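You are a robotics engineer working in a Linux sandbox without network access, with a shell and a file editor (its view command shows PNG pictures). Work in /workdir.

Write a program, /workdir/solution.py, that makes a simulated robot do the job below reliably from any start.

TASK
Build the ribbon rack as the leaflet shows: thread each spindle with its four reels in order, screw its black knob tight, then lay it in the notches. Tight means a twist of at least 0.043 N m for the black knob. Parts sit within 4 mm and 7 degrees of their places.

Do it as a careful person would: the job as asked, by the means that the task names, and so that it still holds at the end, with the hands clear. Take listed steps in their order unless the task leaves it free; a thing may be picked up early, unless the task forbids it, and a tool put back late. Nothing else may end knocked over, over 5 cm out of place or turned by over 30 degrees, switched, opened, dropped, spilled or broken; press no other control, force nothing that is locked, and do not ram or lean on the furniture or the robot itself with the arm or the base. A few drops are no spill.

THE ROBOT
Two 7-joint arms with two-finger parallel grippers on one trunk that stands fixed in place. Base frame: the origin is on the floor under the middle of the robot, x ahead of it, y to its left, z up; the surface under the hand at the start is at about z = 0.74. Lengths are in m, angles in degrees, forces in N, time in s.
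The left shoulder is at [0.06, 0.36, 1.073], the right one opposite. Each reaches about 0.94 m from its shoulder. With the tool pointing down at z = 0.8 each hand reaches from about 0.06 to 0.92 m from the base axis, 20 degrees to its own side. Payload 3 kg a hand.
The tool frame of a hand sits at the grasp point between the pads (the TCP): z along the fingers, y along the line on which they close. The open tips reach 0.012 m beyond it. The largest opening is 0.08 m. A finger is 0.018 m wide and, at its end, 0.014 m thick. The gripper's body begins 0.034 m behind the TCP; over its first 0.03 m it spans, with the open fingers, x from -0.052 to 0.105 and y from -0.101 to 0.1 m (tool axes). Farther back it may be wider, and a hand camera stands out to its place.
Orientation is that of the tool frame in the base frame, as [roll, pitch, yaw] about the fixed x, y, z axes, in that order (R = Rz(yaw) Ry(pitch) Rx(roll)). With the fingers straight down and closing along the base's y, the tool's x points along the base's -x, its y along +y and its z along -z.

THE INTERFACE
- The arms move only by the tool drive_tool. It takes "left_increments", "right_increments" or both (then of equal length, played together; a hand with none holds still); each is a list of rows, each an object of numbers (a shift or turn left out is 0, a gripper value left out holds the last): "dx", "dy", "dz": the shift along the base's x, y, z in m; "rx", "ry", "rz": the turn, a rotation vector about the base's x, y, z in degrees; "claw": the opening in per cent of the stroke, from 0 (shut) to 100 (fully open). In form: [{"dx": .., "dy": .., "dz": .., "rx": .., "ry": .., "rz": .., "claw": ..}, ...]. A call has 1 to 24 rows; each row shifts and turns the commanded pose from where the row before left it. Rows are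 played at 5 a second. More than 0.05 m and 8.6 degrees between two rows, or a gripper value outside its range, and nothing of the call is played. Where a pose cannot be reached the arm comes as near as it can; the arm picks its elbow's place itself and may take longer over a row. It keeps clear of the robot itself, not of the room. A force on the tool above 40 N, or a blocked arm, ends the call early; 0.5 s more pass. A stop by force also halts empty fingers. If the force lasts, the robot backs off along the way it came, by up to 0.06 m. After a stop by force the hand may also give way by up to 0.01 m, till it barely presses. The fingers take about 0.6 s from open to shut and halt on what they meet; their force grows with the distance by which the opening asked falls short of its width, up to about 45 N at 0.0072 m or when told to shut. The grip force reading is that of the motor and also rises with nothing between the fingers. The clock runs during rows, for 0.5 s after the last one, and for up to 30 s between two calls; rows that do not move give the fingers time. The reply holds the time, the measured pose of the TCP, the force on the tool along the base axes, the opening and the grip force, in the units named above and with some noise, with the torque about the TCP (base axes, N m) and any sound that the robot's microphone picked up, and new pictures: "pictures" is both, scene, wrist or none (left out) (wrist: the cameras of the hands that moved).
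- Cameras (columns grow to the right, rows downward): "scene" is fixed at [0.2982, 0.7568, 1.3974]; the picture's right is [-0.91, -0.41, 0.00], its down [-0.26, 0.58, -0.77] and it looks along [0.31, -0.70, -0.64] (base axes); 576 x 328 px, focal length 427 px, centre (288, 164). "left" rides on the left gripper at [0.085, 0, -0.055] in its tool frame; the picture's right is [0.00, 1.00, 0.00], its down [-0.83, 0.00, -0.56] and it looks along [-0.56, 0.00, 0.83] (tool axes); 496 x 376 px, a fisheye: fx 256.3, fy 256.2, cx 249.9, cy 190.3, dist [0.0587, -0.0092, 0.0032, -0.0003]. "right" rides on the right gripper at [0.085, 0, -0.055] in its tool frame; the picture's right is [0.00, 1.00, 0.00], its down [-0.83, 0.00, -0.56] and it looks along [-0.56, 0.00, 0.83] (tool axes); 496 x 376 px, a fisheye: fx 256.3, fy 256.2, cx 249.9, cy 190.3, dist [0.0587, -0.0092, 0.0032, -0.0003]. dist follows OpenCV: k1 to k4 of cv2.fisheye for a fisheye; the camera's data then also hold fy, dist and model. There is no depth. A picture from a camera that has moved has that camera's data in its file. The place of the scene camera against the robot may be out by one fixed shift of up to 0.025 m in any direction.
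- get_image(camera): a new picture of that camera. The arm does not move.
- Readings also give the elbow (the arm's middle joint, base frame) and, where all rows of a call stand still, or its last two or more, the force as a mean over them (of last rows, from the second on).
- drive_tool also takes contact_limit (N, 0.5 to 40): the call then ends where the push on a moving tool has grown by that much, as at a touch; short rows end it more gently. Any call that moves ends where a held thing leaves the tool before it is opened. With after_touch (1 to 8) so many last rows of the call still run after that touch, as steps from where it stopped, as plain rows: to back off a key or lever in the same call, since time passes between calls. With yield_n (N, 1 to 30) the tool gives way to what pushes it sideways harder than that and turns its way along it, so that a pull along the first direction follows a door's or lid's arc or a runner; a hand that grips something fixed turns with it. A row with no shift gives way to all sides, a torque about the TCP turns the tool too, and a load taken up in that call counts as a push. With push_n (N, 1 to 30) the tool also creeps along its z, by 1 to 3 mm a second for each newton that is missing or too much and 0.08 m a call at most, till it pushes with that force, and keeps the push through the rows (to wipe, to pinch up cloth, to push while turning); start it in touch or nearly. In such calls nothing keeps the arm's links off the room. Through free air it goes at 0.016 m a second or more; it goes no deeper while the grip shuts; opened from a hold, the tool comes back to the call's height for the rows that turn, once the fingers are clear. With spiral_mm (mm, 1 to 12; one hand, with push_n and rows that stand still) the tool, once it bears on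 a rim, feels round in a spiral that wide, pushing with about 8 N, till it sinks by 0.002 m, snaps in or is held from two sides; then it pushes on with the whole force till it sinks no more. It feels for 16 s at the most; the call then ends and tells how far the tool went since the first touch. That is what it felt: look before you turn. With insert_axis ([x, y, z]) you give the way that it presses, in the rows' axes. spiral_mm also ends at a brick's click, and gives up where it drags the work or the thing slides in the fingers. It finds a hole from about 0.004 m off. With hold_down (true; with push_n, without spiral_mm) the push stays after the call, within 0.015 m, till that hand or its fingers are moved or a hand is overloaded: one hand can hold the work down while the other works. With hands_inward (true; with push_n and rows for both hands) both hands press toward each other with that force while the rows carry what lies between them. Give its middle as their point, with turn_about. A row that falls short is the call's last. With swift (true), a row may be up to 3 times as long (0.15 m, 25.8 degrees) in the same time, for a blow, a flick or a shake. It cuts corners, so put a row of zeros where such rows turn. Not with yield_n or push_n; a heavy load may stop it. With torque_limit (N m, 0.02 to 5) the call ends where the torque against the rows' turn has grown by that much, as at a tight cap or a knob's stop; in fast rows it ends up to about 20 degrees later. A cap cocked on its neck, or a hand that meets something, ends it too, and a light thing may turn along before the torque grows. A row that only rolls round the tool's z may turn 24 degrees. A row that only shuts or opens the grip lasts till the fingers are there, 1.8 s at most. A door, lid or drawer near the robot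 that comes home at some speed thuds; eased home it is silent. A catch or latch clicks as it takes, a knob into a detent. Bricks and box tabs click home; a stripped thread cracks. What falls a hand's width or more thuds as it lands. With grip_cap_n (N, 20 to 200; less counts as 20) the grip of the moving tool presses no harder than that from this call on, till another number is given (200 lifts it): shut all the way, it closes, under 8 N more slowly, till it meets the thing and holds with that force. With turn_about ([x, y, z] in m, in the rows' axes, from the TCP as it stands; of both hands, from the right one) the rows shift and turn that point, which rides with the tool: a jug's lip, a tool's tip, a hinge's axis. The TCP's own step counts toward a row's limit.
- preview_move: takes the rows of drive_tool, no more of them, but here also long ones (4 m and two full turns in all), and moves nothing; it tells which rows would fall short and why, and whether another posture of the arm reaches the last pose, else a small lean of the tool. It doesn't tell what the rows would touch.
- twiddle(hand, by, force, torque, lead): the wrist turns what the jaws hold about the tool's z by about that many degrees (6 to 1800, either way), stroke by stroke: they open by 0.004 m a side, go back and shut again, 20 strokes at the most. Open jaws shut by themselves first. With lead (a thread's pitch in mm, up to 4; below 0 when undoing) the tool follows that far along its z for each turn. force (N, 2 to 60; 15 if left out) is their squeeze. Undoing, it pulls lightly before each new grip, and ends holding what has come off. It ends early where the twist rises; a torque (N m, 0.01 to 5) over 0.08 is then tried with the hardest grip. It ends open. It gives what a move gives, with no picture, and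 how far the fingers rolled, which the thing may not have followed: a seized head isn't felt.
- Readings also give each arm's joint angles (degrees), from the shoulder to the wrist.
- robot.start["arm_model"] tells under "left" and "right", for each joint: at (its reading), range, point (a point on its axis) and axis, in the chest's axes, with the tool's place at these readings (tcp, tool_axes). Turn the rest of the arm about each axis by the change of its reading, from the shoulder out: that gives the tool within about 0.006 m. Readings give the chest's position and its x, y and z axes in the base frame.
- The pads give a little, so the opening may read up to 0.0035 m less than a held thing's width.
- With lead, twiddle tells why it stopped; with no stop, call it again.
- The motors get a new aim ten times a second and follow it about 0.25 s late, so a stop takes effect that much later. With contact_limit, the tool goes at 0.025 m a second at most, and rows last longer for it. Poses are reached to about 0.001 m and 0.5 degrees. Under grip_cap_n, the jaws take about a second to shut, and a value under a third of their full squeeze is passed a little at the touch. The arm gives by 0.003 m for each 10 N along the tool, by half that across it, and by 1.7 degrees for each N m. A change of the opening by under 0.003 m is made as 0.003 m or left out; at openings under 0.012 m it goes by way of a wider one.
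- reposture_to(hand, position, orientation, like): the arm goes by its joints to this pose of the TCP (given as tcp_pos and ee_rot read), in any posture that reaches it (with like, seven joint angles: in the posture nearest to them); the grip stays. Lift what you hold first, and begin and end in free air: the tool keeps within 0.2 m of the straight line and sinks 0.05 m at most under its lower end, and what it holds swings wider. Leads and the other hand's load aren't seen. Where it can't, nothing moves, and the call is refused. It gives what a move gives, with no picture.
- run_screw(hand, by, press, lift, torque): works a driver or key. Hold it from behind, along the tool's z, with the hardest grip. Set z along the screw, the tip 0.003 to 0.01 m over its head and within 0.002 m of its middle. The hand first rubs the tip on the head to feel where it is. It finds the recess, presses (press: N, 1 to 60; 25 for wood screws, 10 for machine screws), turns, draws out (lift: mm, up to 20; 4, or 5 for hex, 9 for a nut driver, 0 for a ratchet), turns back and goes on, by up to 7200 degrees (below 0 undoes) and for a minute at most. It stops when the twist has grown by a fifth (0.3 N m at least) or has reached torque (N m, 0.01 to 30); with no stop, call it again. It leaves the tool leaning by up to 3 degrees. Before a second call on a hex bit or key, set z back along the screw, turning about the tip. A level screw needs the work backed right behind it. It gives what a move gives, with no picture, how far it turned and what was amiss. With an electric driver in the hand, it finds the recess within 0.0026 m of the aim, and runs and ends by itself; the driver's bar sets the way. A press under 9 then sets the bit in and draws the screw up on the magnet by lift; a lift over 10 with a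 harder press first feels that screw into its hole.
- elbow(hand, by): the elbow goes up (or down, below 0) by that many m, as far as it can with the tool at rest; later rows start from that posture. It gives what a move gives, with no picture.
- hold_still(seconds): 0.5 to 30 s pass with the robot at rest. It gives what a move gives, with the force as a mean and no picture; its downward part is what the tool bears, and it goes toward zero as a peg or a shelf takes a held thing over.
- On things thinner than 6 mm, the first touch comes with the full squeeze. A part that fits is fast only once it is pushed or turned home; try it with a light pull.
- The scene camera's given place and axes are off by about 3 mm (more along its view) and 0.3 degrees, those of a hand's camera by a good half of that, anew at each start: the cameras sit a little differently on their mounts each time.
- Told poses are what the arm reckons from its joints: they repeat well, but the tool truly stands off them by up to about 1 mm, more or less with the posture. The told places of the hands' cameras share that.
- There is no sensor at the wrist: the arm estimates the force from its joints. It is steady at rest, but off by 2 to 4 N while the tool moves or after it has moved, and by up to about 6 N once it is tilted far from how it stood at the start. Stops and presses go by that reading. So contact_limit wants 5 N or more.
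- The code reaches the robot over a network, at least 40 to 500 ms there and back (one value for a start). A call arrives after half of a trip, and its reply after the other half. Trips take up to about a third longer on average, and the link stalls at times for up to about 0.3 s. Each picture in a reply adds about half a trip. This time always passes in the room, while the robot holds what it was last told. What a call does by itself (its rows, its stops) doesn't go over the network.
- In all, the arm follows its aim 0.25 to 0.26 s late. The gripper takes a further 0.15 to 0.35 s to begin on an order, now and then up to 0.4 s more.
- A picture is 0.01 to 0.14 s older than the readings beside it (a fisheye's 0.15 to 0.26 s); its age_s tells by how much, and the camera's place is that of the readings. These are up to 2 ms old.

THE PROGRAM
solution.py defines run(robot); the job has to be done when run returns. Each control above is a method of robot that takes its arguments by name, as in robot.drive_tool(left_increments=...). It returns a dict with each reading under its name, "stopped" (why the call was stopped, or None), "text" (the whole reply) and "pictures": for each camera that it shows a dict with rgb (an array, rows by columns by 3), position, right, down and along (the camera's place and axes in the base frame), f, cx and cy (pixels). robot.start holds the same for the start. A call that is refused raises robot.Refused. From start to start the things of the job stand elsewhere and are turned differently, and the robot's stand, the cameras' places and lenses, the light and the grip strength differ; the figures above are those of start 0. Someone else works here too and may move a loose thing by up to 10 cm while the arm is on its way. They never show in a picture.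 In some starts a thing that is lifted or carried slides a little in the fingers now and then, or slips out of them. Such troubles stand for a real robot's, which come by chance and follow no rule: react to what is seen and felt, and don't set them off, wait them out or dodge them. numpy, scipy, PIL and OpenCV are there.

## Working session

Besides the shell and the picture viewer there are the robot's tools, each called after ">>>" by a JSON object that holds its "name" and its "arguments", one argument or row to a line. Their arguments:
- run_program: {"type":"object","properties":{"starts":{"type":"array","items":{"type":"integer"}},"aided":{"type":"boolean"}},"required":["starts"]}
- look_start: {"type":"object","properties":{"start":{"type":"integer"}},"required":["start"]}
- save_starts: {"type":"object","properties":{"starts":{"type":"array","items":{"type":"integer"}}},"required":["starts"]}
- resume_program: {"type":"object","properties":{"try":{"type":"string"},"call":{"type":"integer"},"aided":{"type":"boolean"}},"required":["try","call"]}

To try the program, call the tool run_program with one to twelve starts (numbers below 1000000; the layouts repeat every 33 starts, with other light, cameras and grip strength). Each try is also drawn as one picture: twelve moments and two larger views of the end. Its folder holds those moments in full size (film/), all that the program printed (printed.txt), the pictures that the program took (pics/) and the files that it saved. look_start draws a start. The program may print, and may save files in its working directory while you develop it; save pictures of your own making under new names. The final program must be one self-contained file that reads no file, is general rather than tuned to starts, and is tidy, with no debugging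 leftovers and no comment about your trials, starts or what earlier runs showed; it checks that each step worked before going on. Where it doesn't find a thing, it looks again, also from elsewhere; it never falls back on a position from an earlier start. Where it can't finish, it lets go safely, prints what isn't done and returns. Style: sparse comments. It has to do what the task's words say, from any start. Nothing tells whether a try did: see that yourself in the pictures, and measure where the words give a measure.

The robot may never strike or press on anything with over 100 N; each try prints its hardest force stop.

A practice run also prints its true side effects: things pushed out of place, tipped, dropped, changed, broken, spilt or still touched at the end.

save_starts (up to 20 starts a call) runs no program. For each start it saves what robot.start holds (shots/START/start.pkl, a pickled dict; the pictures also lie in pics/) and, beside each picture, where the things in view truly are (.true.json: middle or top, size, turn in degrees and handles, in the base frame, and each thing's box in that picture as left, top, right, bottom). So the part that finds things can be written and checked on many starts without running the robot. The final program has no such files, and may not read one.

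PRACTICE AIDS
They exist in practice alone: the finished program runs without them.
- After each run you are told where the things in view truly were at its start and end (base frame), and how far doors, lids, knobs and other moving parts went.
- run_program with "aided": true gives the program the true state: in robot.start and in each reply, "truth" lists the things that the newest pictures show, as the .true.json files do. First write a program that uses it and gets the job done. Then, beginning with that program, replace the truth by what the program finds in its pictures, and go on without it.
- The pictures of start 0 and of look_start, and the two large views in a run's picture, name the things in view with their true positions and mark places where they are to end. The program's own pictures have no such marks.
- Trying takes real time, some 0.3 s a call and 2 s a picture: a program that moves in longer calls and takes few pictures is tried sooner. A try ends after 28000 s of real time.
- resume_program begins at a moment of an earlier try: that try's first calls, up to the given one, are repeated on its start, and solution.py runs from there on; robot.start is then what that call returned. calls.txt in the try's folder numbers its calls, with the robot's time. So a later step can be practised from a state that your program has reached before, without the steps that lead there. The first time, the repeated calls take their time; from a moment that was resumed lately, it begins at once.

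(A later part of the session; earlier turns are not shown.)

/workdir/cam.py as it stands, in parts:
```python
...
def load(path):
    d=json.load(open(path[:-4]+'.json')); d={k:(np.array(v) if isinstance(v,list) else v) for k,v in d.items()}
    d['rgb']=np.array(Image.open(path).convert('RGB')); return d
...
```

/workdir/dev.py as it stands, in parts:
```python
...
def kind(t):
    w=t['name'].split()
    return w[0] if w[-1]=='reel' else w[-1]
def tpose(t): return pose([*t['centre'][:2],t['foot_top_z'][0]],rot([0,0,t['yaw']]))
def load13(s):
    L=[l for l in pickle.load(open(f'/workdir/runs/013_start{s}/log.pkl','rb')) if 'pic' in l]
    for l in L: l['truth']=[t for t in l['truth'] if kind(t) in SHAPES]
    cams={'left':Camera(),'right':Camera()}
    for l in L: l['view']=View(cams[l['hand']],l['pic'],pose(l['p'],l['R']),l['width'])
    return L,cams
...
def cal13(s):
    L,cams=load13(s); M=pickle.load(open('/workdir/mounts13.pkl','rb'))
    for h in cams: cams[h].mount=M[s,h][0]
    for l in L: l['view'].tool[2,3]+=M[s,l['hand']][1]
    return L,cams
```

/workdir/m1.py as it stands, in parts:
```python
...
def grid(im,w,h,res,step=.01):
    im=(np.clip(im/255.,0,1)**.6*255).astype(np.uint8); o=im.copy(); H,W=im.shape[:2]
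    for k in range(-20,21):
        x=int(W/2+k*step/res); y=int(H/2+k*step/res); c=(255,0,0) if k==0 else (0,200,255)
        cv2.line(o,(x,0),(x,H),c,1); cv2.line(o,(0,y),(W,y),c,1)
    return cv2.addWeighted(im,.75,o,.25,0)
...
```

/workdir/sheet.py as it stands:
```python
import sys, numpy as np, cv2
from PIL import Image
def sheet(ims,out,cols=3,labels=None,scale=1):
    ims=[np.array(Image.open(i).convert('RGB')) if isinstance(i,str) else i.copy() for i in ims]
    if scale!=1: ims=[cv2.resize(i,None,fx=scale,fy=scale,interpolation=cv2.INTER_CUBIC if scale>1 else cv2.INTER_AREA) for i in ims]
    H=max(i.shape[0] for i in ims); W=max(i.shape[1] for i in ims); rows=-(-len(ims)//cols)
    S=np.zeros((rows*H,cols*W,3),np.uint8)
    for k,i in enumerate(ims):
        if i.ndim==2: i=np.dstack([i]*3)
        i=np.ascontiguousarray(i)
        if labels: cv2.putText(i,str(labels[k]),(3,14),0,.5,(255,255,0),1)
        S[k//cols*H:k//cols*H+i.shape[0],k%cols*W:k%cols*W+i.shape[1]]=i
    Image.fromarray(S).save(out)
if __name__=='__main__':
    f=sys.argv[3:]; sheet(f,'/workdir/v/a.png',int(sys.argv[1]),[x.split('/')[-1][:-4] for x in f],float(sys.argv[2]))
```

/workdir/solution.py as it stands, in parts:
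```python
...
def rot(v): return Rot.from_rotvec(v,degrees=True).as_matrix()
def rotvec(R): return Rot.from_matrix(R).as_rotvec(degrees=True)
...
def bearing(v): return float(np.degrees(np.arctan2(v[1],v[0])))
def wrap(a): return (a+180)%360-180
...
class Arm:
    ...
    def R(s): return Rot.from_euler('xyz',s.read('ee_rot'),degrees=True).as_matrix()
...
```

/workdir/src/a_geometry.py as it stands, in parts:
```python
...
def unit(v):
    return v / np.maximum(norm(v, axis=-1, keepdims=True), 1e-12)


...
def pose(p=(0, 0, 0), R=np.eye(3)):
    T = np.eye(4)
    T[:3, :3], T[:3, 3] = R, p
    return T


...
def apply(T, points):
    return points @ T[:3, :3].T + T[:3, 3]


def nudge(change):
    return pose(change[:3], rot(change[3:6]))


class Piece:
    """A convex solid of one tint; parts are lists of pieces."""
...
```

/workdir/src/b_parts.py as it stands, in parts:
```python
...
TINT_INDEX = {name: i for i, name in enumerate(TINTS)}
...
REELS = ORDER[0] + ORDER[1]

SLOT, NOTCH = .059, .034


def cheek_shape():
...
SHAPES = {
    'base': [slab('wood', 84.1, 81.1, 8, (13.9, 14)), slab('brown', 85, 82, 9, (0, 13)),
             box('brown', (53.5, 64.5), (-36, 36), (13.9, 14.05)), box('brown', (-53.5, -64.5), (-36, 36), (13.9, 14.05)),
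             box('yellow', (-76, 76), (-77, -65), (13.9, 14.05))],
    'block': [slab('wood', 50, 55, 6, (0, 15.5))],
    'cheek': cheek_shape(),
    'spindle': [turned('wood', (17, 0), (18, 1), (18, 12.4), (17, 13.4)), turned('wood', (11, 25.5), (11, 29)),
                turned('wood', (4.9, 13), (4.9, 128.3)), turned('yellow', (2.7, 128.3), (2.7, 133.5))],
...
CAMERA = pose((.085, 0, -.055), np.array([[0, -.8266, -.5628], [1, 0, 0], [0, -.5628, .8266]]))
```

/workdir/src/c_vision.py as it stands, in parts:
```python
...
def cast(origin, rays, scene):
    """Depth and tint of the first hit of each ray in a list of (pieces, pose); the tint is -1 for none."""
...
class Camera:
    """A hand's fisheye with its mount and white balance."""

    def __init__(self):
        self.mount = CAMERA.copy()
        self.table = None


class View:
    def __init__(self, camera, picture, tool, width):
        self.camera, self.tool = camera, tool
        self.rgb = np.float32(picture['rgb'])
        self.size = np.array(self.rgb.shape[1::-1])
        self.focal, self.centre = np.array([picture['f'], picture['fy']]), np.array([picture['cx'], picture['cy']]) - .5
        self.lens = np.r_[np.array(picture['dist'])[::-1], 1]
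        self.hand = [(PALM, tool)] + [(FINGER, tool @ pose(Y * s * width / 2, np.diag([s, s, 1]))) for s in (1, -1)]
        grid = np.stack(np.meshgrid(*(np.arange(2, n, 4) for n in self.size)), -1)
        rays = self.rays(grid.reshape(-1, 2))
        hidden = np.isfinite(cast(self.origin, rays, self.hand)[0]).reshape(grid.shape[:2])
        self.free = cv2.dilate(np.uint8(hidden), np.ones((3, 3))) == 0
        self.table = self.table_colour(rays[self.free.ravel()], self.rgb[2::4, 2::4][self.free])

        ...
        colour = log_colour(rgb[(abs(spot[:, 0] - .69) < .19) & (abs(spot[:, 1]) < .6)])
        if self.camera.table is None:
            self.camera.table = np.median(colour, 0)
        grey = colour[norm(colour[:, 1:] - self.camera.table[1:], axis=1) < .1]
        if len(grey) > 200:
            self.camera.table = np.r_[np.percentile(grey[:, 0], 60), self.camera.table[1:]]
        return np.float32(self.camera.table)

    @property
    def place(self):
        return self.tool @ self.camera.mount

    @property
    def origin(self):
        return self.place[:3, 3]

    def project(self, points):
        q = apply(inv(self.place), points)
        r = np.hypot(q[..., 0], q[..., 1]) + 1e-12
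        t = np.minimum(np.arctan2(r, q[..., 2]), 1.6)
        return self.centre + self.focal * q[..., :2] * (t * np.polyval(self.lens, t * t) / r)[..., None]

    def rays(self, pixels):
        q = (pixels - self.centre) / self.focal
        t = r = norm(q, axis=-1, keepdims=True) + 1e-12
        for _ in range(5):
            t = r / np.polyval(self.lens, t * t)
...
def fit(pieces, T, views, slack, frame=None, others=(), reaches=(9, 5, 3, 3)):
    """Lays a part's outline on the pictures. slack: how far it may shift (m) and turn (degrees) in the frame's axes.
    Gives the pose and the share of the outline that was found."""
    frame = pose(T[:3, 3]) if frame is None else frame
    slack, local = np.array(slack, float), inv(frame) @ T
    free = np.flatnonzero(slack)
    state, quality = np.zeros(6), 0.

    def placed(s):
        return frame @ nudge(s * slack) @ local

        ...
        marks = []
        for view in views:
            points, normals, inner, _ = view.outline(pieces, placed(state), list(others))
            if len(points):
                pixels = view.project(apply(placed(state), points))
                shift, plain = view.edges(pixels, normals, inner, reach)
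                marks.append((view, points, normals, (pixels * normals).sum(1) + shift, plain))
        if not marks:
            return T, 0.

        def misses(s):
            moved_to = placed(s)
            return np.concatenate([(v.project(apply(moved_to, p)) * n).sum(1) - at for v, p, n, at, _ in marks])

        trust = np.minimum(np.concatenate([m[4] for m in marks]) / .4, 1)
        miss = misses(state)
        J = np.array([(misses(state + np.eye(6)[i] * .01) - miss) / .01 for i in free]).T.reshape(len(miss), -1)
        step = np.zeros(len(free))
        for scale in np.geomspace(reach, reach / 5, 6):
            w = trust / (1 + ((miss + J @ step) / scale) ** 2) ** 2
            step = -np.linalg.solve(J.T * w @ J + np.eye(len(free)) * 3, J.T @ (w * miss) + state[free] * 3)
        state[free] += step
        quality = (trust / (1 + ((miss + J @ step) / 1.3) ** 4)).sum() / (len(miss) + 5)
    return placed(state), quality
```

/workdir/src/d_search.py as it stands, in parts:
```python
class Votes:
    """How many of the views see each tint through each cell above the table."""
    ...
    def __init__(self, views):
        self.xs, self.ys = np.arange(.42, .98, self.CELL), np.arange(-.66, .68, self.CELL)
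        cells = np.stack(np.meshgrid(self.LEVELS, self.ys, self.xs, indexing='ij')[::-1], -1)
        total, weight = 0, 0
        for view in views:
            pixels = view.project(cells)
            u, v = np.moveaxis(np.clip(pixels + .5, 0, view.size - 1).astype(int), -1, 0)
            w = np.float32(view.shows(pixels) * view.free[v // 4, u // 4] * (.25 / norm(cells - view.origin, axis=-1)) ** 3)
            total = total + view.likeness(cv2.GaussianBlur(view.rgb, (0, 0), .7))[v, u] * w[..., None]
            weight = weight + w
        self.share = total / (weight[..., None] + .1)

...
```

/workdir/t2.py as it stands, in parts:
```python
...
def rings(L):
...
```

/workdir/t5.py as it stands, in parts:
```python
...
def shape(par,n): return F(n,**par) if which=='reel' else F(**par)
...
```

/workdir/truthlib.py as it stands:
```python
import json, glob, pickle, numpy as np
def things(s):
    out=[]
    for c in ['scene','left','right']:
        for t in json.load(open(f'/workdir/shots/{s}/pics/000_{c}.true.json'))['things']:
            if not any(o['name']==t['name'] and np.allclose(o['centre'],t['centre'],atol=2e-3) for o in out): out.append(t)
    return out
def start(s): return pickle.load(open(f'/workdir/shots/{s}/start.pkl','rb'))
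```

```bash
cd /workdir; python3 - <<'E'
s=open('src/c_vision.py').read()
s=s.replace('''    """A hand's fisheye with its mount and white balance."""

    def __init__(self):
        self.mount = CAMERA.copy()
''','''    """A hand's fisheye: its mount, the error of its arm's readings and the table's colour in it."""

    def __init__(self):
        self.mount, self.offset = CAMERA, np.zeros(3)
''')
s=s.replace('''    def __init__(self, camera, picture, tool, width):
        self.camera, self.tool = camera, tool
''','''    def __init__(self, camera, picture, told, width):
        self.camera, self.told, self.width = camera, told, width
''')
s=s.replace('''        self.hand = [(PALM, tool)] + [(FINGER, tool @ pose(Y * s * width / 2, np.diag([s, s, 1]))) for s in (1, -1)]
''','')
s=s.replace('''    @property
    def place(self):
''','''    @property
    def tool(self):
        return pose(self.camera.offset) @ self.told

    @property
    def hand(self):
        return [(PALM, self.tool)] + [(FINGER, self.tool @ pose(Y * s * self.width / 2, np.diag([s, s, 1]))) for s in (1, -1)]

    @property
    def place(self):
''')
open('src/c_vision.py','w').write(s)
s=open('dev.py').read()
s=s.replace("for h in cams: cams[h].mount=M[s,h][0]\n    for l in L: l['view'].tool[2,3]+=M[s,l['hand']][1]","for h in cams: cams[h].mount=M[s,h][0]; cams[h].offset=UP*M[s,h][1]")
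open('dev.py','w').write(s)
E
cat > src/e_arm.py <<'E'


# ---------------------------------------------------------------- the arms

class Trouble(Exception):
    pass


DOWN = np.diag([-1., 1., -1.])


def attitude(yaw, lean=(0, 0)):
    """Fingers down, the camera looking toward yaw, the fingers then leant toward (x, y) in degrees."""
    return rot([lean[1], -lean[0], 0]) @ rot(UP * yaw) @ DOWN


def yaw_and_lean(R):
    z = R[:, 2]
    lean = unit(z[:2]) * np.degrees(np.arctan2(norm(z[:2]), -z[2]))
    return bearing((attitude(0, lean).T @ R)[:, 0] * [1, -1, 1]), lean


def row(shift=(0, 0, 0), turn=(0, 0, 0)):
    return dict(zip(('dx', 'dy', 'dz', 'rx', 'ry', 'rz'), map(float, [*shift, *turn])))


def claw(width):
    return {'claw': float(np.clip(width / .0008, 0, 100))}


class Arm:
    def __init__(self, robot, readings, name):
        self.robot, self.readings, self.name = robot, readings, name
        self.side = 1 if name == 'left' else -1
        self.shoulder = readings['chest position'] + readings['arm_model'][name]['point'][0] @ np.array(readings['chest axes'])
        self.home = pose((.42, .58 * self.side, 1.), attitude(0))
        self.camera = Camera()

    def read(self, key):
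        return np.array(self.readings[f'{self.name}_{key}'])

    @property
    def told(self):
        return pose(self.read('tcp_pos'), Rotation.from_euler('xyz', self.read('ee_rot'), degrees=True).as_matrix())

    @property
    def tool(self):
        return pose(self.camera.offset) @ self.told

    @property
    def width(self):
        return float(self.read('gripper_width'))

    def posture(self, poses):
        """With the elbow up: the wrist's distance from the shoulder, its bend, and its roll from mid range."""
        x, z = poses[..., :3, 0], poses[..., :3, 2]
        forearm = flange = poses[..., :3, 3] - .207 * z - self.shoulder
        for _ in range(3):
            out = unit(forearm - z * (forearm * z).sum(-1, keepdims=True))
            wrist = flange - .088 * out
            stretch = norm(wrist, axis=-1)
            dip = np.arccos(np.clip((stretch ** 2 + .0476) / (.7856 * stretch), -1, 1)) - .2116 - np.arcsin(wrist[..., 2] / stretch)
            forearm = unit(wrist * FLAT) * np.cos(dip)[..., None] - UP * np.sin(dip)[..., None]
        bend = np.degrees(np.arccos((forearm * z).sum(-1))) * np.sign((out * flange).sum(-1))
        roll = np.degrees(np.arctan2((np.cross(out, x) * z).sum(-1), -(out * x).sum(-1)))
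        least = np.hypot(norm(np.cross(flange, z), axis=-1) - .088, (flange * z).sum(-1))
        return least, bend, wrap(roll * self.side + 45)

    def strain(self, poses):
        """How awkward each pose is; infinite where it is out of reach."""
        stretch, bend, roll = self.posture(poses)
        cost = np.maximum(stretch - .69, 0) * 60 + np.maximum(40 - bend, 0) * .05 + (roll / 150) ** 6 + abs(roll) * .001
        return np.where((stretch < .716) & (bend > 18) & (abs(roll) < 152), cost, np.inf)

    def between(self, start, goal, step=.04):
        """Poses on the straight way to a goal, turning the way that keeps the wrist in its range."""
        ends = []
        for T in (start, goal):
            yaw, lean = yaw_and_lean(T[:3, :3])
            near = bearing(T[:3, 3] - self.shoulder) + (self.posture(T)[2] - 45) * self.side
            ends.append(np.r_[T[:3, 3], near + wrap(yaw - near), lean])
        change = ends[1] - ends[0]
        count = int(max(norm(change[:3]) / step, (abs(change[3]) + norm(change[4:])) / 8)) + 1
        return [pose(s[:3], attitude(s[3], s[4:])) for s in np.linspace(*ends, count + 1)[1:]]

    def drive(self, rows, **options):
        for i in range(0, len(rows), 24):
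            reply = self.robot.drive_tool(**{f'{self.name}_increments': rows[i:i + 24]}, **options)
            self.readings.update(reply)
            if reply['stopped']:
                return reply['stopped']

    def rows(self, goals, step=.04):
        rows, now = [], self.tool
        for goal in goals:
            for T in self.between(now, goal, step):
                rows.append(row(T[:3, 3] - now[:3, 3], rotvec(T[:3, :3] @ now[:3, :3].T)))
                now = T
            rows.append(row())
        return rows

    def miss(self, goal):
        """The distance from a pose, a degree counting as a millimetre."""
        return max(norm(goal[:3, 3] - self.tool[:3, 3]), norm(rotvec(goal[:3, :3] @ self.tool[:3, :3].T)) / 1000)

    def move(self, *goals, within=.004, step=.04):
        for _ in range(4):
            stopped = self.drive(self.rows(goals, step))
            if stopped:
                raise Trouble(f'the {self.name} arm stopped: {stopped}')
            goals = goals[-1:]
            if self.miss(goals[0]) < within:
                return
        if self.miss(goals[0]) > max(within, .0015):
            raise Trouble(f'the {self.name} arm fell short')

    def feel(self, goal, force=7):
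        """Goes slowly toward a pose until it touches; gives the way that was left."""
        self.drive(self.rows([goal], .01), contact_limit=force)
        return norm(goal[:3, 3] - self.tool[:3, 3])

    def grip(self, width):
        self.drive([claw(width)])

    def look(self):
        self.drive([row()])
        reply = self.robot.get_image(camera=self.name)
        self.readings.update(reply)
        return View(self.camera, reply['pictures'][self.name], self.told, self.width)
E
cat > hooks.py <<'E'


import pickle as _pk, time as _time, traceback as _tb
_LOG=[]; _TAG=['']
_look=Arm.look
def _logged(self):
    v=_look(self); r=self.readings
    who=[f.name for f in _tb.extract_stack()[:-1] if f.name not in ('<module>','_run','run','<lambda>','<listcomp>')][-3:]
    _LOG.append(dict(tag='/'.join(who),hand=self.name,told=v.told,width=v.width,truth=r.get('truth'),time=r['time'],joints=self.read('joint angles'),
        pic={k:x for k,x in r['pictures'][self.name].items() if k!='rgb'},png=cv2.imencode('.png',r['pictures'][self.name]['rgb'])[1],mount=self.camera.mount,offset=self.camera.offset))
    v.number=len(_LOG)-1
    return v
Arm.look=_logged
_run=run
def run(robot):
    try: _run(robot)
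    finally: _pk.dump(_LOG,open('log.pkl','wb'))
E
cat > ex11.py <<'E'


SURVEY = ((.55, .42, 1.02, 0, 0), (.72, .40, 1., 0, 0), (.70, .12, 1., 0, 0), (.66, -.06, .95, -80, 0),
          (.62, .04, .96, -170, 22), (.56, -.04, .95, 50, 0), (.55, .14, 1.02, 0, 0))
def run(robot):
    readings=dict(robot.start); arms=[Arm(robot,readings,n) for n in ('left','right')]
    for a in arms:
        T=a.tool; T[2,3]=max(T[2,3],1.); a.move(T,a.home,within=.01)
    for a in arms:
        s=a.side
        for x,y,z,yaw,lean in SURVEY:
            T=pose((x,y*s,z),attitude(yaw*s,(lean,0))); a.move(T); a.look()
            print(a.name,np.round(a.posture(a.tool),3),a.read('joint angles')[5:]+[0,45],a.read('joint angles')[2])
        a.move(a.home)
E
cat > build.py <<'E'
import sys,glob
parts=sorted(glob.glob('/workdir/src/[a-z]_*.py'))
extra=[a for a in sys.argv[1:]]
open('/workdir/solution.py','w').write(''.join(open(f).read() for f in parts+extra))
E
python3 build.py ex11.py hooks.py; python3 - <<'E'
from dev import *
from truthlib import start
r=start(0)
for n in ('left','right'):
    a=Arm(None,r,n); print(a.shoulder,a.posture(a.tool),a.read('joint angles'))
print(yaw_and_lean(attitude(37,(10,-20))), yaw_and_lean(attitude(-137,(40,20))))
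E
```

```text
[0.0599 0.36   1.0728] (np.float64(0.5339448439100964), np.float64(88.75631892609677), np.float64(52.33773108359168)) [  4.4   4.1   3.1 111.4  -0.2  64.5   7.5]
[ 0.0601 -0.36    1.0728] (np.float64(0.4205654159617587), np.float64(74.78504198120024), np.float64(65.11280768613199)) [ 14.4  -6.5   5.6 135.9   0.8  50.5  19.5]
(np.float64(36.99999999999999), array([ 10., -20.])) (np.float64(-137.0), array([40., 20.]))
```

```bash
cd /workdir; python3 - <<'E'
s=open('src/e_arm.py').read()
a=s.index('    def posture'); b=s.index('    def between')
s=s[:a]+'''    def posture(self, poses):
        """With the elbow up: the wrist's distance from the shoulder and its three angles, the last from mid range."""
        x, z = poses[..., :3, 0], poses[..., :3, 2]
        flange = poses[..., :3, 3] - .207 * z - self.shoulder
        forearm = unit(flange * FLAT)
        for _ in range(3):
            out = unit(forearm - z * (forearm * z).sum(-1, keepdims=True))
            wrist = flange - .088 * out
            span = norm(wrist, axis=-1)
            dip = np.arccos(np.clip((span ** 2 + .0476) / (.7856 * span), -1, 1)) + .2116 - np.arcsin(wrist[..., 2] / span)
            forearm = unit(wrist * FLAT) * np.cos(dip)[..., None] - UP * np.sin(dip)[..., None]
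        stretch = np.hypot(norm(np.cross(flange, z), axis=-1) - .088, (flange * z).sum(-1))
        twist = np.arccos(np.clip((unit(np.cross(forearm, z)) * unit(np.cross(UP, wrist))).sum(-1), -1, 1))
        bend = np.arccos(np.clip((forearm * z).sum(-1), -1, 1))
        roll = np.arctan2((np.cross(out, x) * z).sum(-1), -(out * x).sum(-1))
        return stretch, np.degrees(twist), np.degrees(bend), wrap(np.degrees(roll) * self.side + 45)

    def strain(self, poses):
        """How awkward each pose is; infinite where it is out of reach."""
        stretch, twist, bend, roll = self.posture(poses)
        cost = np.maximum(stretch - .69, 0) * 60 + (twist / 60) ** 2 * 15 / (bend + 1) + (roll / 150) ** 6 + abs(roll) * .001
        return np.where((stretch < .716) & (twist < 95) & (bend > 6 + twist / 5) & (abs(roll) < 152), cost, np.inf)

'''+s[b:]
s=s.replace("self.posture(T)[2] - 45","self.posture(T)[3] - 45")
open('src/e_arm.py','w').write(s)
E
sed -i "s/a.read('joint angles')\[5:\]+\[0,45\]/a.read('joint angles')[4:]+[0,0,45]/" ex11.py
python3 build.py ex11.py hooks.py; python3 - <<'E'
from dev import *
from truthlib import start
r=start(0)
for n in ('left','right'):
    a=Arm(None,r,n); print(a.shoulder,np.array(a.posture(a.tool)),a.read('joint angles'))
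    for x,y,z,yaw,lean in ((.55, .42, 1.02, 0, 0), (.72, .40, 1., 0, 0), (.70, .12, 1., 0, 0), (.66, -.06, .95, -80, 0),(.62, .04, .96, -170, 22), (.56, -.04, .95, 50, 0), (.55, .14, 1.02, 0, 0)):
        T=pose((x,y*a.side,z),attitude(yaw*a.side,(lean,0))); print(np.array(a.posture(T)),a.strain(T))
E
```

```text
[0.0599 0.36   1.0728] [ 0.5339  0.1099 64.5088 52.2995] [  4.4   4.1   3.1 111.4  -0.2  64.5   7.5]
[ 0.4341  0.     52.4837 38.0237] 0.03828906431891115
[ 0.5888  0.     59.529  41.5346] 0.041985326932646956
[ 0.6106  0.     61.7915 65.5537] 0.07252052324138408
[ 0.65    0.     62.3347 -0.0129] 1.2900969821544095e-05
[  0.4982  24.8771  26.8958 -75.6596] 0.1845652707452823
[  0.5588   0.      51.6025 133.6534] 0.6340717986139363
[ 0.475   0.     53.8895 69.1752] 0.07879466722298262
[ 0.0601 -0.36    1.0728] [ 0.4206  0.     50.5375 65.1128] [ 14.4  -6.5   5.6 135.9   0.8  50.5  19.5]
[ 0.4338  0.     52.4771 38.0141] 0.03827907056122471
[ 0.5886  0.     59.502  41.5289] 0.04197929700582107
[ 0.6103  0.     61.7605 65.5584] 0.07252823592046206
[ 0.6497  0.     62.2945 -0.0031] 3.0568624431452917e-06
[  0.4979  24.8971  26.881  -75.6354] 0.1847071444940231
[  0.5586   0.      51.5792 133.6662] 0.6343709226624206
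[ 0.4747  0.     53.878  69.1831] 0.07880918291067848
```

>>> {"name": "run_program", "arguments": {
  "starts": [0,3],
  "aided": true
}}

```text
start 0: the program ran to its end; ended at 77 s after 48 calls; force stops 0; side effects: none; picture: runs/014_start0/film.png
truly, at the start (base frame, m): rack base middle [0.616, 0.216, 0.747], turned 8.0 degrees; notched cheek middle [0.749, 0.45, 0.783], turned -95.0 degrees; notched cheek middle [0.744, 0.397, 0.783], turned -95.0 degrees; wooden spindle middle [0.766, 0.084, 0.807], turned 10.0 degrees; red ribbon reel middle [0.762, -0.127, 0.752], turned -57.0 degrees; orange ribbon reel middle [0.743, -0.049, 0.752], turned 87.0 degrees; yellow ribbon reel middle [0.499, 0.046, 0.752], turned -175.0 degrees; green ribbon reel middle [0.648, 0.059, 0.752], turned 41.0 degrees; wooden spindle middle [0.566, 0.35, 0.807], turned 152.0 degrees; teal ribbon reel middle [0.574, -0.043, 0.752], turned 148.0 degrees; blue ribbon reel middle [0.526, -0.175, 0.752], turned 7.0 degrees; purple ribbon reel middle [0.829, 0.17, 0.752], turned -45.0 degrees; pink ribbon reel middle [0.671, -0.14, 0.752], turned -145.0 degrees; black knob middle [0.799, 0.258, 0.755], turned -168.0 degrees; black knob middle [0.497, 0.381, 0.755], turned -86.0 degrees; cheek block middle [0.747, 0.424, 0.748], turned -95.0 degrees
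truly, at the end (base frame, m): rack base middle [0.616, 0.216, 0.747], turned 8.0 degrees; notched cheek middle [0.749, 0.45, 0.783], turned -95.0 degrees; notched cheek middle [0.744, 0.397, 0.783], turned -95.0 degrees; wooden spindle middle [0.766, 0.084, 0.807], turned 10.0 degrees; red ribbon reel middle [0.762, -0.127, 0.752], turned -57.0 degrees; orange ribbon reel middle [0.743, -0.049, 0.752], turned 87.0 degrees; yellow ribbon reel middle [0.499, 0.046, 0.752], turned -175.0 degrees; green ribbon reel middle [0.648, 0.059, 0.752], turned 41.0 degrees; wooden spindle middle [0.566, 0.35, 0.807], turned 152.0 degrees; teal ribbon reel middle [0.574, -0.043, 0.752], turned 148.0 degrees; blue ribbon reel middle [0.526, -0.175, 0.752], turned 7.0 degrees; purple ribbon reel middle [0.829, 0.17, 0.752], turned -45.0 degrees; pink ribbon reel middle [0.671, -0.14, 0.752], turned -145.0 degrees; black knob middle [0.799, 0.258, 0.755], turned -168.0 degrees; black knob middle [0.497, 0.381, 0.755], turned -86.0 degrees; cheek block middle [0.747, 0.424, 0.748], turned -95.0 degrees
left [ 0.434  0.125 52.455 37.988] [-0.5 52.4 38.5] -4.7
left [ 0.589  0.116 59.62  41.438] [ 1.5 59.5 40.6] -3.0
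left [ 0.611  0.106 61.828 65.442] [-2.2 61.8 66.7] 3.9
left [ 0.65   0.319 62.467  0.365] [-13.8  63.4   7.2] 18.5
left [  0.499  24.111  27.421 -76.453] [-38.4  31.4 -65.9] 26.7
left [  0.561   0.24   52.356 133.44 ] [ -1.8  52.3 134.7] 4.0
left [ 0.474  0.227 53.721 68.915] [ 0.2 53.7 69. ] 3.7
right [ 0.434  0.    52.537 38.037] [-1.4 52.5 39. ] -10.4
right [ 0.588  0.    59.442 41.512] [ 3.9 59.6 39.1] -8.3
right [ 0.61   0.    61.847 65.561] [ 0.5 61.9 65.3] -0.8
right [ 0.651  0.16  62.431  0.425] [-9.3 62.8  5. ] 12.5
right [  0.498  25.049  27.16  -75.81 ] [-35.5  29.9 -67.5] 19.9
right [5.60000e-01 3.00000e-03 5.16380e+01 1.33642e+02] [  0.6  51.7 133.2] -1.3
right [ 0.473  0.154 53.467 69.47 ] [-0.1 53.5 69.4] -2.0

start 3: the program ran to its end; ended at 71 s after 48 calls; force stops 0; side effects: none; picture: runs/014_start3/film.png
truly, at the start (base frame, m): rack base middle [0.583, 0.185, 0.747], turned -5.0 degrees; notched cheek middle [0.781, 0.296, 0.783], turned -87.0 degrees; notched cheek middle [0.784, 0.242, 0.783], turned -87.0 degrees; wooden spindle middle [0.651, 0.334, 0.807], turned -34.0 degrees; red ribbon reel middle [0.639, -0.194, 0.752], turned -151.0 degrees; orange ribbon reel middle [0.524, -0.103, 0.752], turned -33.0 degrees; yellow ribbon reel middle [0.755, -0.137, 0.752], turned -41.0 degrees; green ribbon reel middle [0.734, -0.241, 0.752], turned -146.0 degrees; wooden spindle middle [0.773, 0.145, 0.807], turned 32.0 degrees; teal ribbon reel middle [0.602, -0.321, 0.752], turned -81.0 degrees; blue ribbon reel middle [0.693, 0.032, 0.752], turned -31.0 degrees; purple ribbon reel middle [0.618, -0.059, 0.752], turned -83.0 degrees; pink ribbon reel middle [0.81, -0.013, 0.752], turned 120.0 degrees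; black knob middle [0.559, 0.421, 0.755], turned 168.0 degrees; black knob middle [0.901, 0.33, 0.755], turned 164.0 degrees
truly, at the end (base frame, m): rack base middle [0.583, 0.185, 0.747], turned -5.0 degrees; notched cheek middle [0.781, 0.296, 0.783], turned -87.0 degrees; notched cheek middle [0.784, 0.242, 0.783], turned -87.0 degrees; wooden spindle middle [0.651, 0.334, 0.807], turned -34.0 degrees; red ribbon reel middle [0.639, -0.194, 0.752], turned -151.0 degrees; orange ribbon reel middle [0.524, -0.103, 0.752], turned -33.0 degrees; yellow ribbon reel middle [0.755, -0.137, 0.752], turned -41.0 degrees; green ribbon reel middle [0.734, -0.241, 0.752], turned -146.0 degrees; wooden spindle middle [0.773, 0.145, 0.807], turned 32.0 degrees; teal ribbon reel middle [0.602, -0.321, 0.752], turned -81.0 degrees; blue ribbon reel middle [0.693, 0.032, 0.752], turned -31.0 degrees; purple ribbon reel middle [0.618, -0.059, 0.752], turned -83.0 degrees; pink ribbon reel middle [0.81, -0.013, 0.752], turned 120.0 degrees; black knob middle [0.559, 0.421, 0.755], turned 168.0 degrees; black knob middle [0.901, 0.33, 0.755], turned 164.0 degrees
left [ 0.433  0.    52.463 37.988] [ 2.3 52.5 36.2] 17.8
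left [ 0.59   0.    59.52  41.592] [-9.9 60.1 47.6] 20.8
left [ 0.61   0.    61.79  65.523] [-13.2  62.8  73.2] 24.6
left [ 0.65   0.08  62.442 -0.152] [-28.2  66.4  13.7] 37.1
left [  0.497  24.852  26.385 -75.535] [-53.4  37.1 -56.6] 49.1
left [  0.56    0.257  51.894 133.747] [-12.5  52.7 141.4] 23.5
left [4.7500e-01 5.1000e-02 5.3938e+01 6.9124e+01] [-0.8 53.9 69.8] 25.6
right [ 0.434  0.125 52.408 37.981] [-1.  52.5 38.9] -8.9
right [ 0.587  0.224 59.229 41.291] [ 3.  59.3 39.4] -6.9
right [ 0.61   0.253 61.703 66.081] [-0.4 61.8 66.2] 0.3
right [ 0.651  0.158 62.752 -0.244] [-11.3  63.5   5.6] 15.7
right [  0.499  25.052  26.956 -75.584] [-37.3  30.4 -66.2] 23.2
right [  0.56    0.374  52.009 133.202] [  0.6  52.1 133. ] -0.5
right [4.7300e-01 1.1000e-02 5.3526e+01 6.9290e+01] [ 0.  53.6 69.3] -1.2
```

```bash
cd /workdir
python3 - <<'E'
s=open('src/c_vision.py').read()
s=s.replace("def __init__(self, camera, picture, told, width):","def __init__(self, camera, picture, told, width, held=()):")
s=s.replace("cast(self.origin, rays, self.hand)[0]).reshape(grid.shape[:2])","cast(self.origin, rays, self.hand + list(held))[0]).reshape(grid.shape[:2])")
s=s.replace("Gives the pose and the share of the outline that was found.","Gives the pose, the share of the outline that was found and the number of its points in sight.")
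s=s.replace("            return T, 0.\n","            return T, 0., 0\n").replace("    return placed(state), quality\n","    return placed(state), quality, len(miss)\n")
open('src/c_vision.py','w').write(s)
s=open('src/d_search.py').read()
s=s.replace("np.arange(.42, .98, self.CELL)","np.arange(.42, 1.04, self.CELL)")
s+='''
    def leaflet(self):
        """The pose of the leaflet's foot: the leaning plane on which the views agree about printed colours."""
        printed = (self.share[..., TINT_INDEX['black']:] ** 2).sum(-1)
        level, along = np.meshgrid(np.arange(1, len(self.LEVELS)), np.arange(-.18, .181, .008))
        back = (self.LEVELS[level] - TABLE) * LEAFLET_LEAN
        feet = np.stack(np.meshgrid(np.arange(.86, .97, self.CELL), np.arange(-.3, .4, .01)), -1).reshape(-1, 1, 1, 2)
        best = 0, None
        for yaw in range(-24, 25, 2):
            spots = feet + np.stack([back, along], -1) @ rot(UP * yaw)[:2, :2].T
            col, line = np.moveaxis(np.rint((spots - [self.xs[0], self.ys[0]]) / self.CELL).astype(int), -1, 0)
            score = printed[level, line, np.minimum(col, len(self.xs) - 1)].mean((1, 2))
            if score.max() > best[0]:
                best = score.max(), pose((*feet[score.argmax()].ravel(), TABLE), rot(UP * yaw))
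        return best[1]


def calibrate(views, reels):
    """Fits each camera's mount and each arm's offset so that all views agree on the reels' white rings."""
    cameras, marks = list(dict.fromkeys(view.camera for view in views)), []
    for view in views:
        seen = []
        for i, (pieces, T, others) in enumerate(reels):
            T, quality, _ = fit(pieces, T, [view], (.01, .01, 0, 0, 0, 0), others=others, reaches=(7, 4))
            if quality > .4:
                T, quality, _ = fit(pieces[1:], T, [view], (.01, .01, 0, 0, 0, 0), others=others + [(pieces[:1], T)], reaches=(2, 2))
                if quality > .65:
                    seen.append([i, *view.project(apply(T, UP * REEL))])
        if seen:
            marks.append((view, np.array(seen)))
    tops = np.array([apply(T, UP * REEL) for _, T, _ in reels])
    spread = np.array([.003] * 3 + [.4] * 3 + [.0007, .0007, .001])
    size = len(cameras) * len(spread)

    def misses(x):
        for camera, change in zip(cameras, x[:size].reshape(len(cameras), -1) * spread):
            camera.mount, camera.offset = CAMERA @ nudge(change), change[6:]
        points = tops + x[size:].reshape(-1, 2) @ np.eye(2, 3) * .01
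        return np.concatenate([(v.project(points[m[:, 0].astype(int)]) - m[:, 1:]).ravel() / .3 for v, m in marks] + [x])

    misses(least_squares(misses, np.zeros(size + 2 * len(reels)), loss='soft_l1').x)
'''
open('src/d_search.py','w').write(s)
s=open('src/b_parts.py').read()
s=s.replace("SLOT, NOTCH = .059, .034\n",'''REEL, COLLAR, SHOULDER, TIP, MIDDLE = .024, .029, .129, .134, .079  # a reel's height; heights on a spindle
SLOT, NOTCH, BASE_TOP, TAB, AXLE = .059, .034, .014, .008, .0555  # on the base
LEAFLET_LEAN = .577
''')
s=s.replace("    'cheek': cheek_shape(),\n","""    'leaflet': [Piece('table', [(x + z * LEAFLET_LEAN, y, z) for x in (-.005, .01) for y in (-.235, .235) for z in (0, .27)])],
    'cheek': cheek_shape(),
""")
open('src/b_parts.py','w').write(s)
s=open('src/e_arm.py').read()
s=s.replace('''    def look(self):
''','''    def look(self, held=()):
''').replace("self.told, self.width)","self.told, self.width, held)")
open('src/e_arm.py','w').write(s)
s=open('hooks.py').read()
s=s.replace("def _logged(self):\n    v=_look(self);","def _logged(self,*a):\n    v=_look(self,*a);")
open('hooks.py','w').write(s)
E
cat >> dev.py <<'E'
def loadrun(path,calibrated=True):
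    L=pickle.load(open(f'/workdir/runs/{path}/log.pkl','rb'))
    cams={'left':Camera(),'right':Camera()}
    for l in L:
        l['pic']['rgb']=cv2.imdecode(l['png'],-1); l['view']=View(cams[l['hand']],l['pic'],l['told'],l['width'])
        l['all']=l['truth'] or []; l['truth']=[t for t in l['all'] if kind(t) in SHAPES and kind(t)!='leaflet']
        if calibrated: cams[l['hand']].mount=l['mount']; cams[l['hand']].offset=l['offset']
    return L,cams
E
sed -i "s/if kind(t) in SHAPES\]$/if kind(t) in SHAPES and kind(t)!='leaflet']/" dev.py
cat > t8.py <<'E'
from dev import *
for s in ('014_start0','014_start3',1,2,4,5,6,7):
    if isinstance(s,str): L,c=loadrun(s)
    else:
        L,c=load13(s); raw=pickle.load(open(f'/workdir/runs/013_start{s}/log.pkl','rb'))
        L=[l for l in L if l['tag'] in('survey',)]; L[0]['all']=[t for l in raw for t in l['truth']]
    V=[l['view'] for l in L]
    TR={(kind(t),tuple(t['centre'])):t for l in L for t in l['truth']}
    B=[(SHAPES[n],tpose(t),n) for (n,_),t in TR.items()]
    t0=time.time()
    calibrate(V,[(p,T,[b[:2] for b in B if b[1] is not T]) for p,T,n in B if n in REELS]); t1=time.time()
    T=Votes(V).leaflet()
    lf=[t for l in L for t in l.get('all',[]) if t['name']=='leaflet'][:1]
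    print(s,round(t1-t0,1),round(time.time()-t1,1),[(np.r_[(c.mount[:3,3]-CAMERA[:3,3]),c.offset]*1e3).round(1) for c in c.values()])
    for t in lf: print('    leaflet',apply(inv(pose(t['centre'],rot(UP*(t['yaw']+90)))),T[:3,3]),bearing(T[:3,0])-t['yaw']-90)
E
python3 t8.py
```

```text
014_start0 2.1 2.1 [array([ 0. , -1.3, -2.9, -0.4,  0.1,  0.7]), array([ 1.2, -0.3, -0.1,  0.4, -0.1,  0.2])]
    leaflet [-0.0971  0.0033 -0.133 ] -3.0
014_start3 1.2 2.0 [array([ 0.3,  2. ,  0.1,  0.1, -0.2, -0. ]), array([ 1.8, -0.1, -2. , -0.1,  0.3, -0.2])]
    leaflet [-0.1013 -0.0065 -0.133 ] -2.0
1 0.6 1.1 [array([-0.8, -0.7,  1.2,  0. , -0. , -0.1]), array([ 1.8,  0.2, -2.7, -0.1,  0. ,  0.2])]
    leaflet [-0.1012 -0.0102 -0.133 ] -1.0
2 0.7 1.0 [array([-1. ,  0.4,  2. ,  0. ,  0. , -0.2]), array([-0.4,  0.1,  2. ,  0. ,  0. , -0.2])]
    leaflet [-0.1018 -0.0163 -0.133 ] 1.0
4 0.7 1.1 [array([-1.1, -0.8,  0.3,  0.1, -0. , -0. ]), array([ 0. ,  0.9,  3.4, -0. ,  0. , -0.3])]
    leaflet [-0.1001  0.0007 -0.133 ] -1.0
5 0.7 1.0 [array([ 0.4, -0.7, -0.7, -0. , -0. ,  0.1]), array([-1.7,  0.9,  2.3,  0.1,  0. , -0.2])]
    leaflet [-0.1019 -0.0151 -0.133 ] -1.0
6 0.6 1.0 [array([-0.1, -0.4,  0.3,  0. , -0. , -0. ]), array([-0.3,  0.4,  1.9,  0. ,  0. , -0.2])]
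    leaflet [-0.102   0.0016 -0.133 ] -2.0
7 0.6 1.0 [array([ 1.8, -1.3, -2. , -0.1, -0.1,  0.2]), array([-0.1,  1.2, -0.2,  0. ,  0.1,  0. ])]
    leaflet [-0.0993 -0.0212 -0.133 ] -1.0
```

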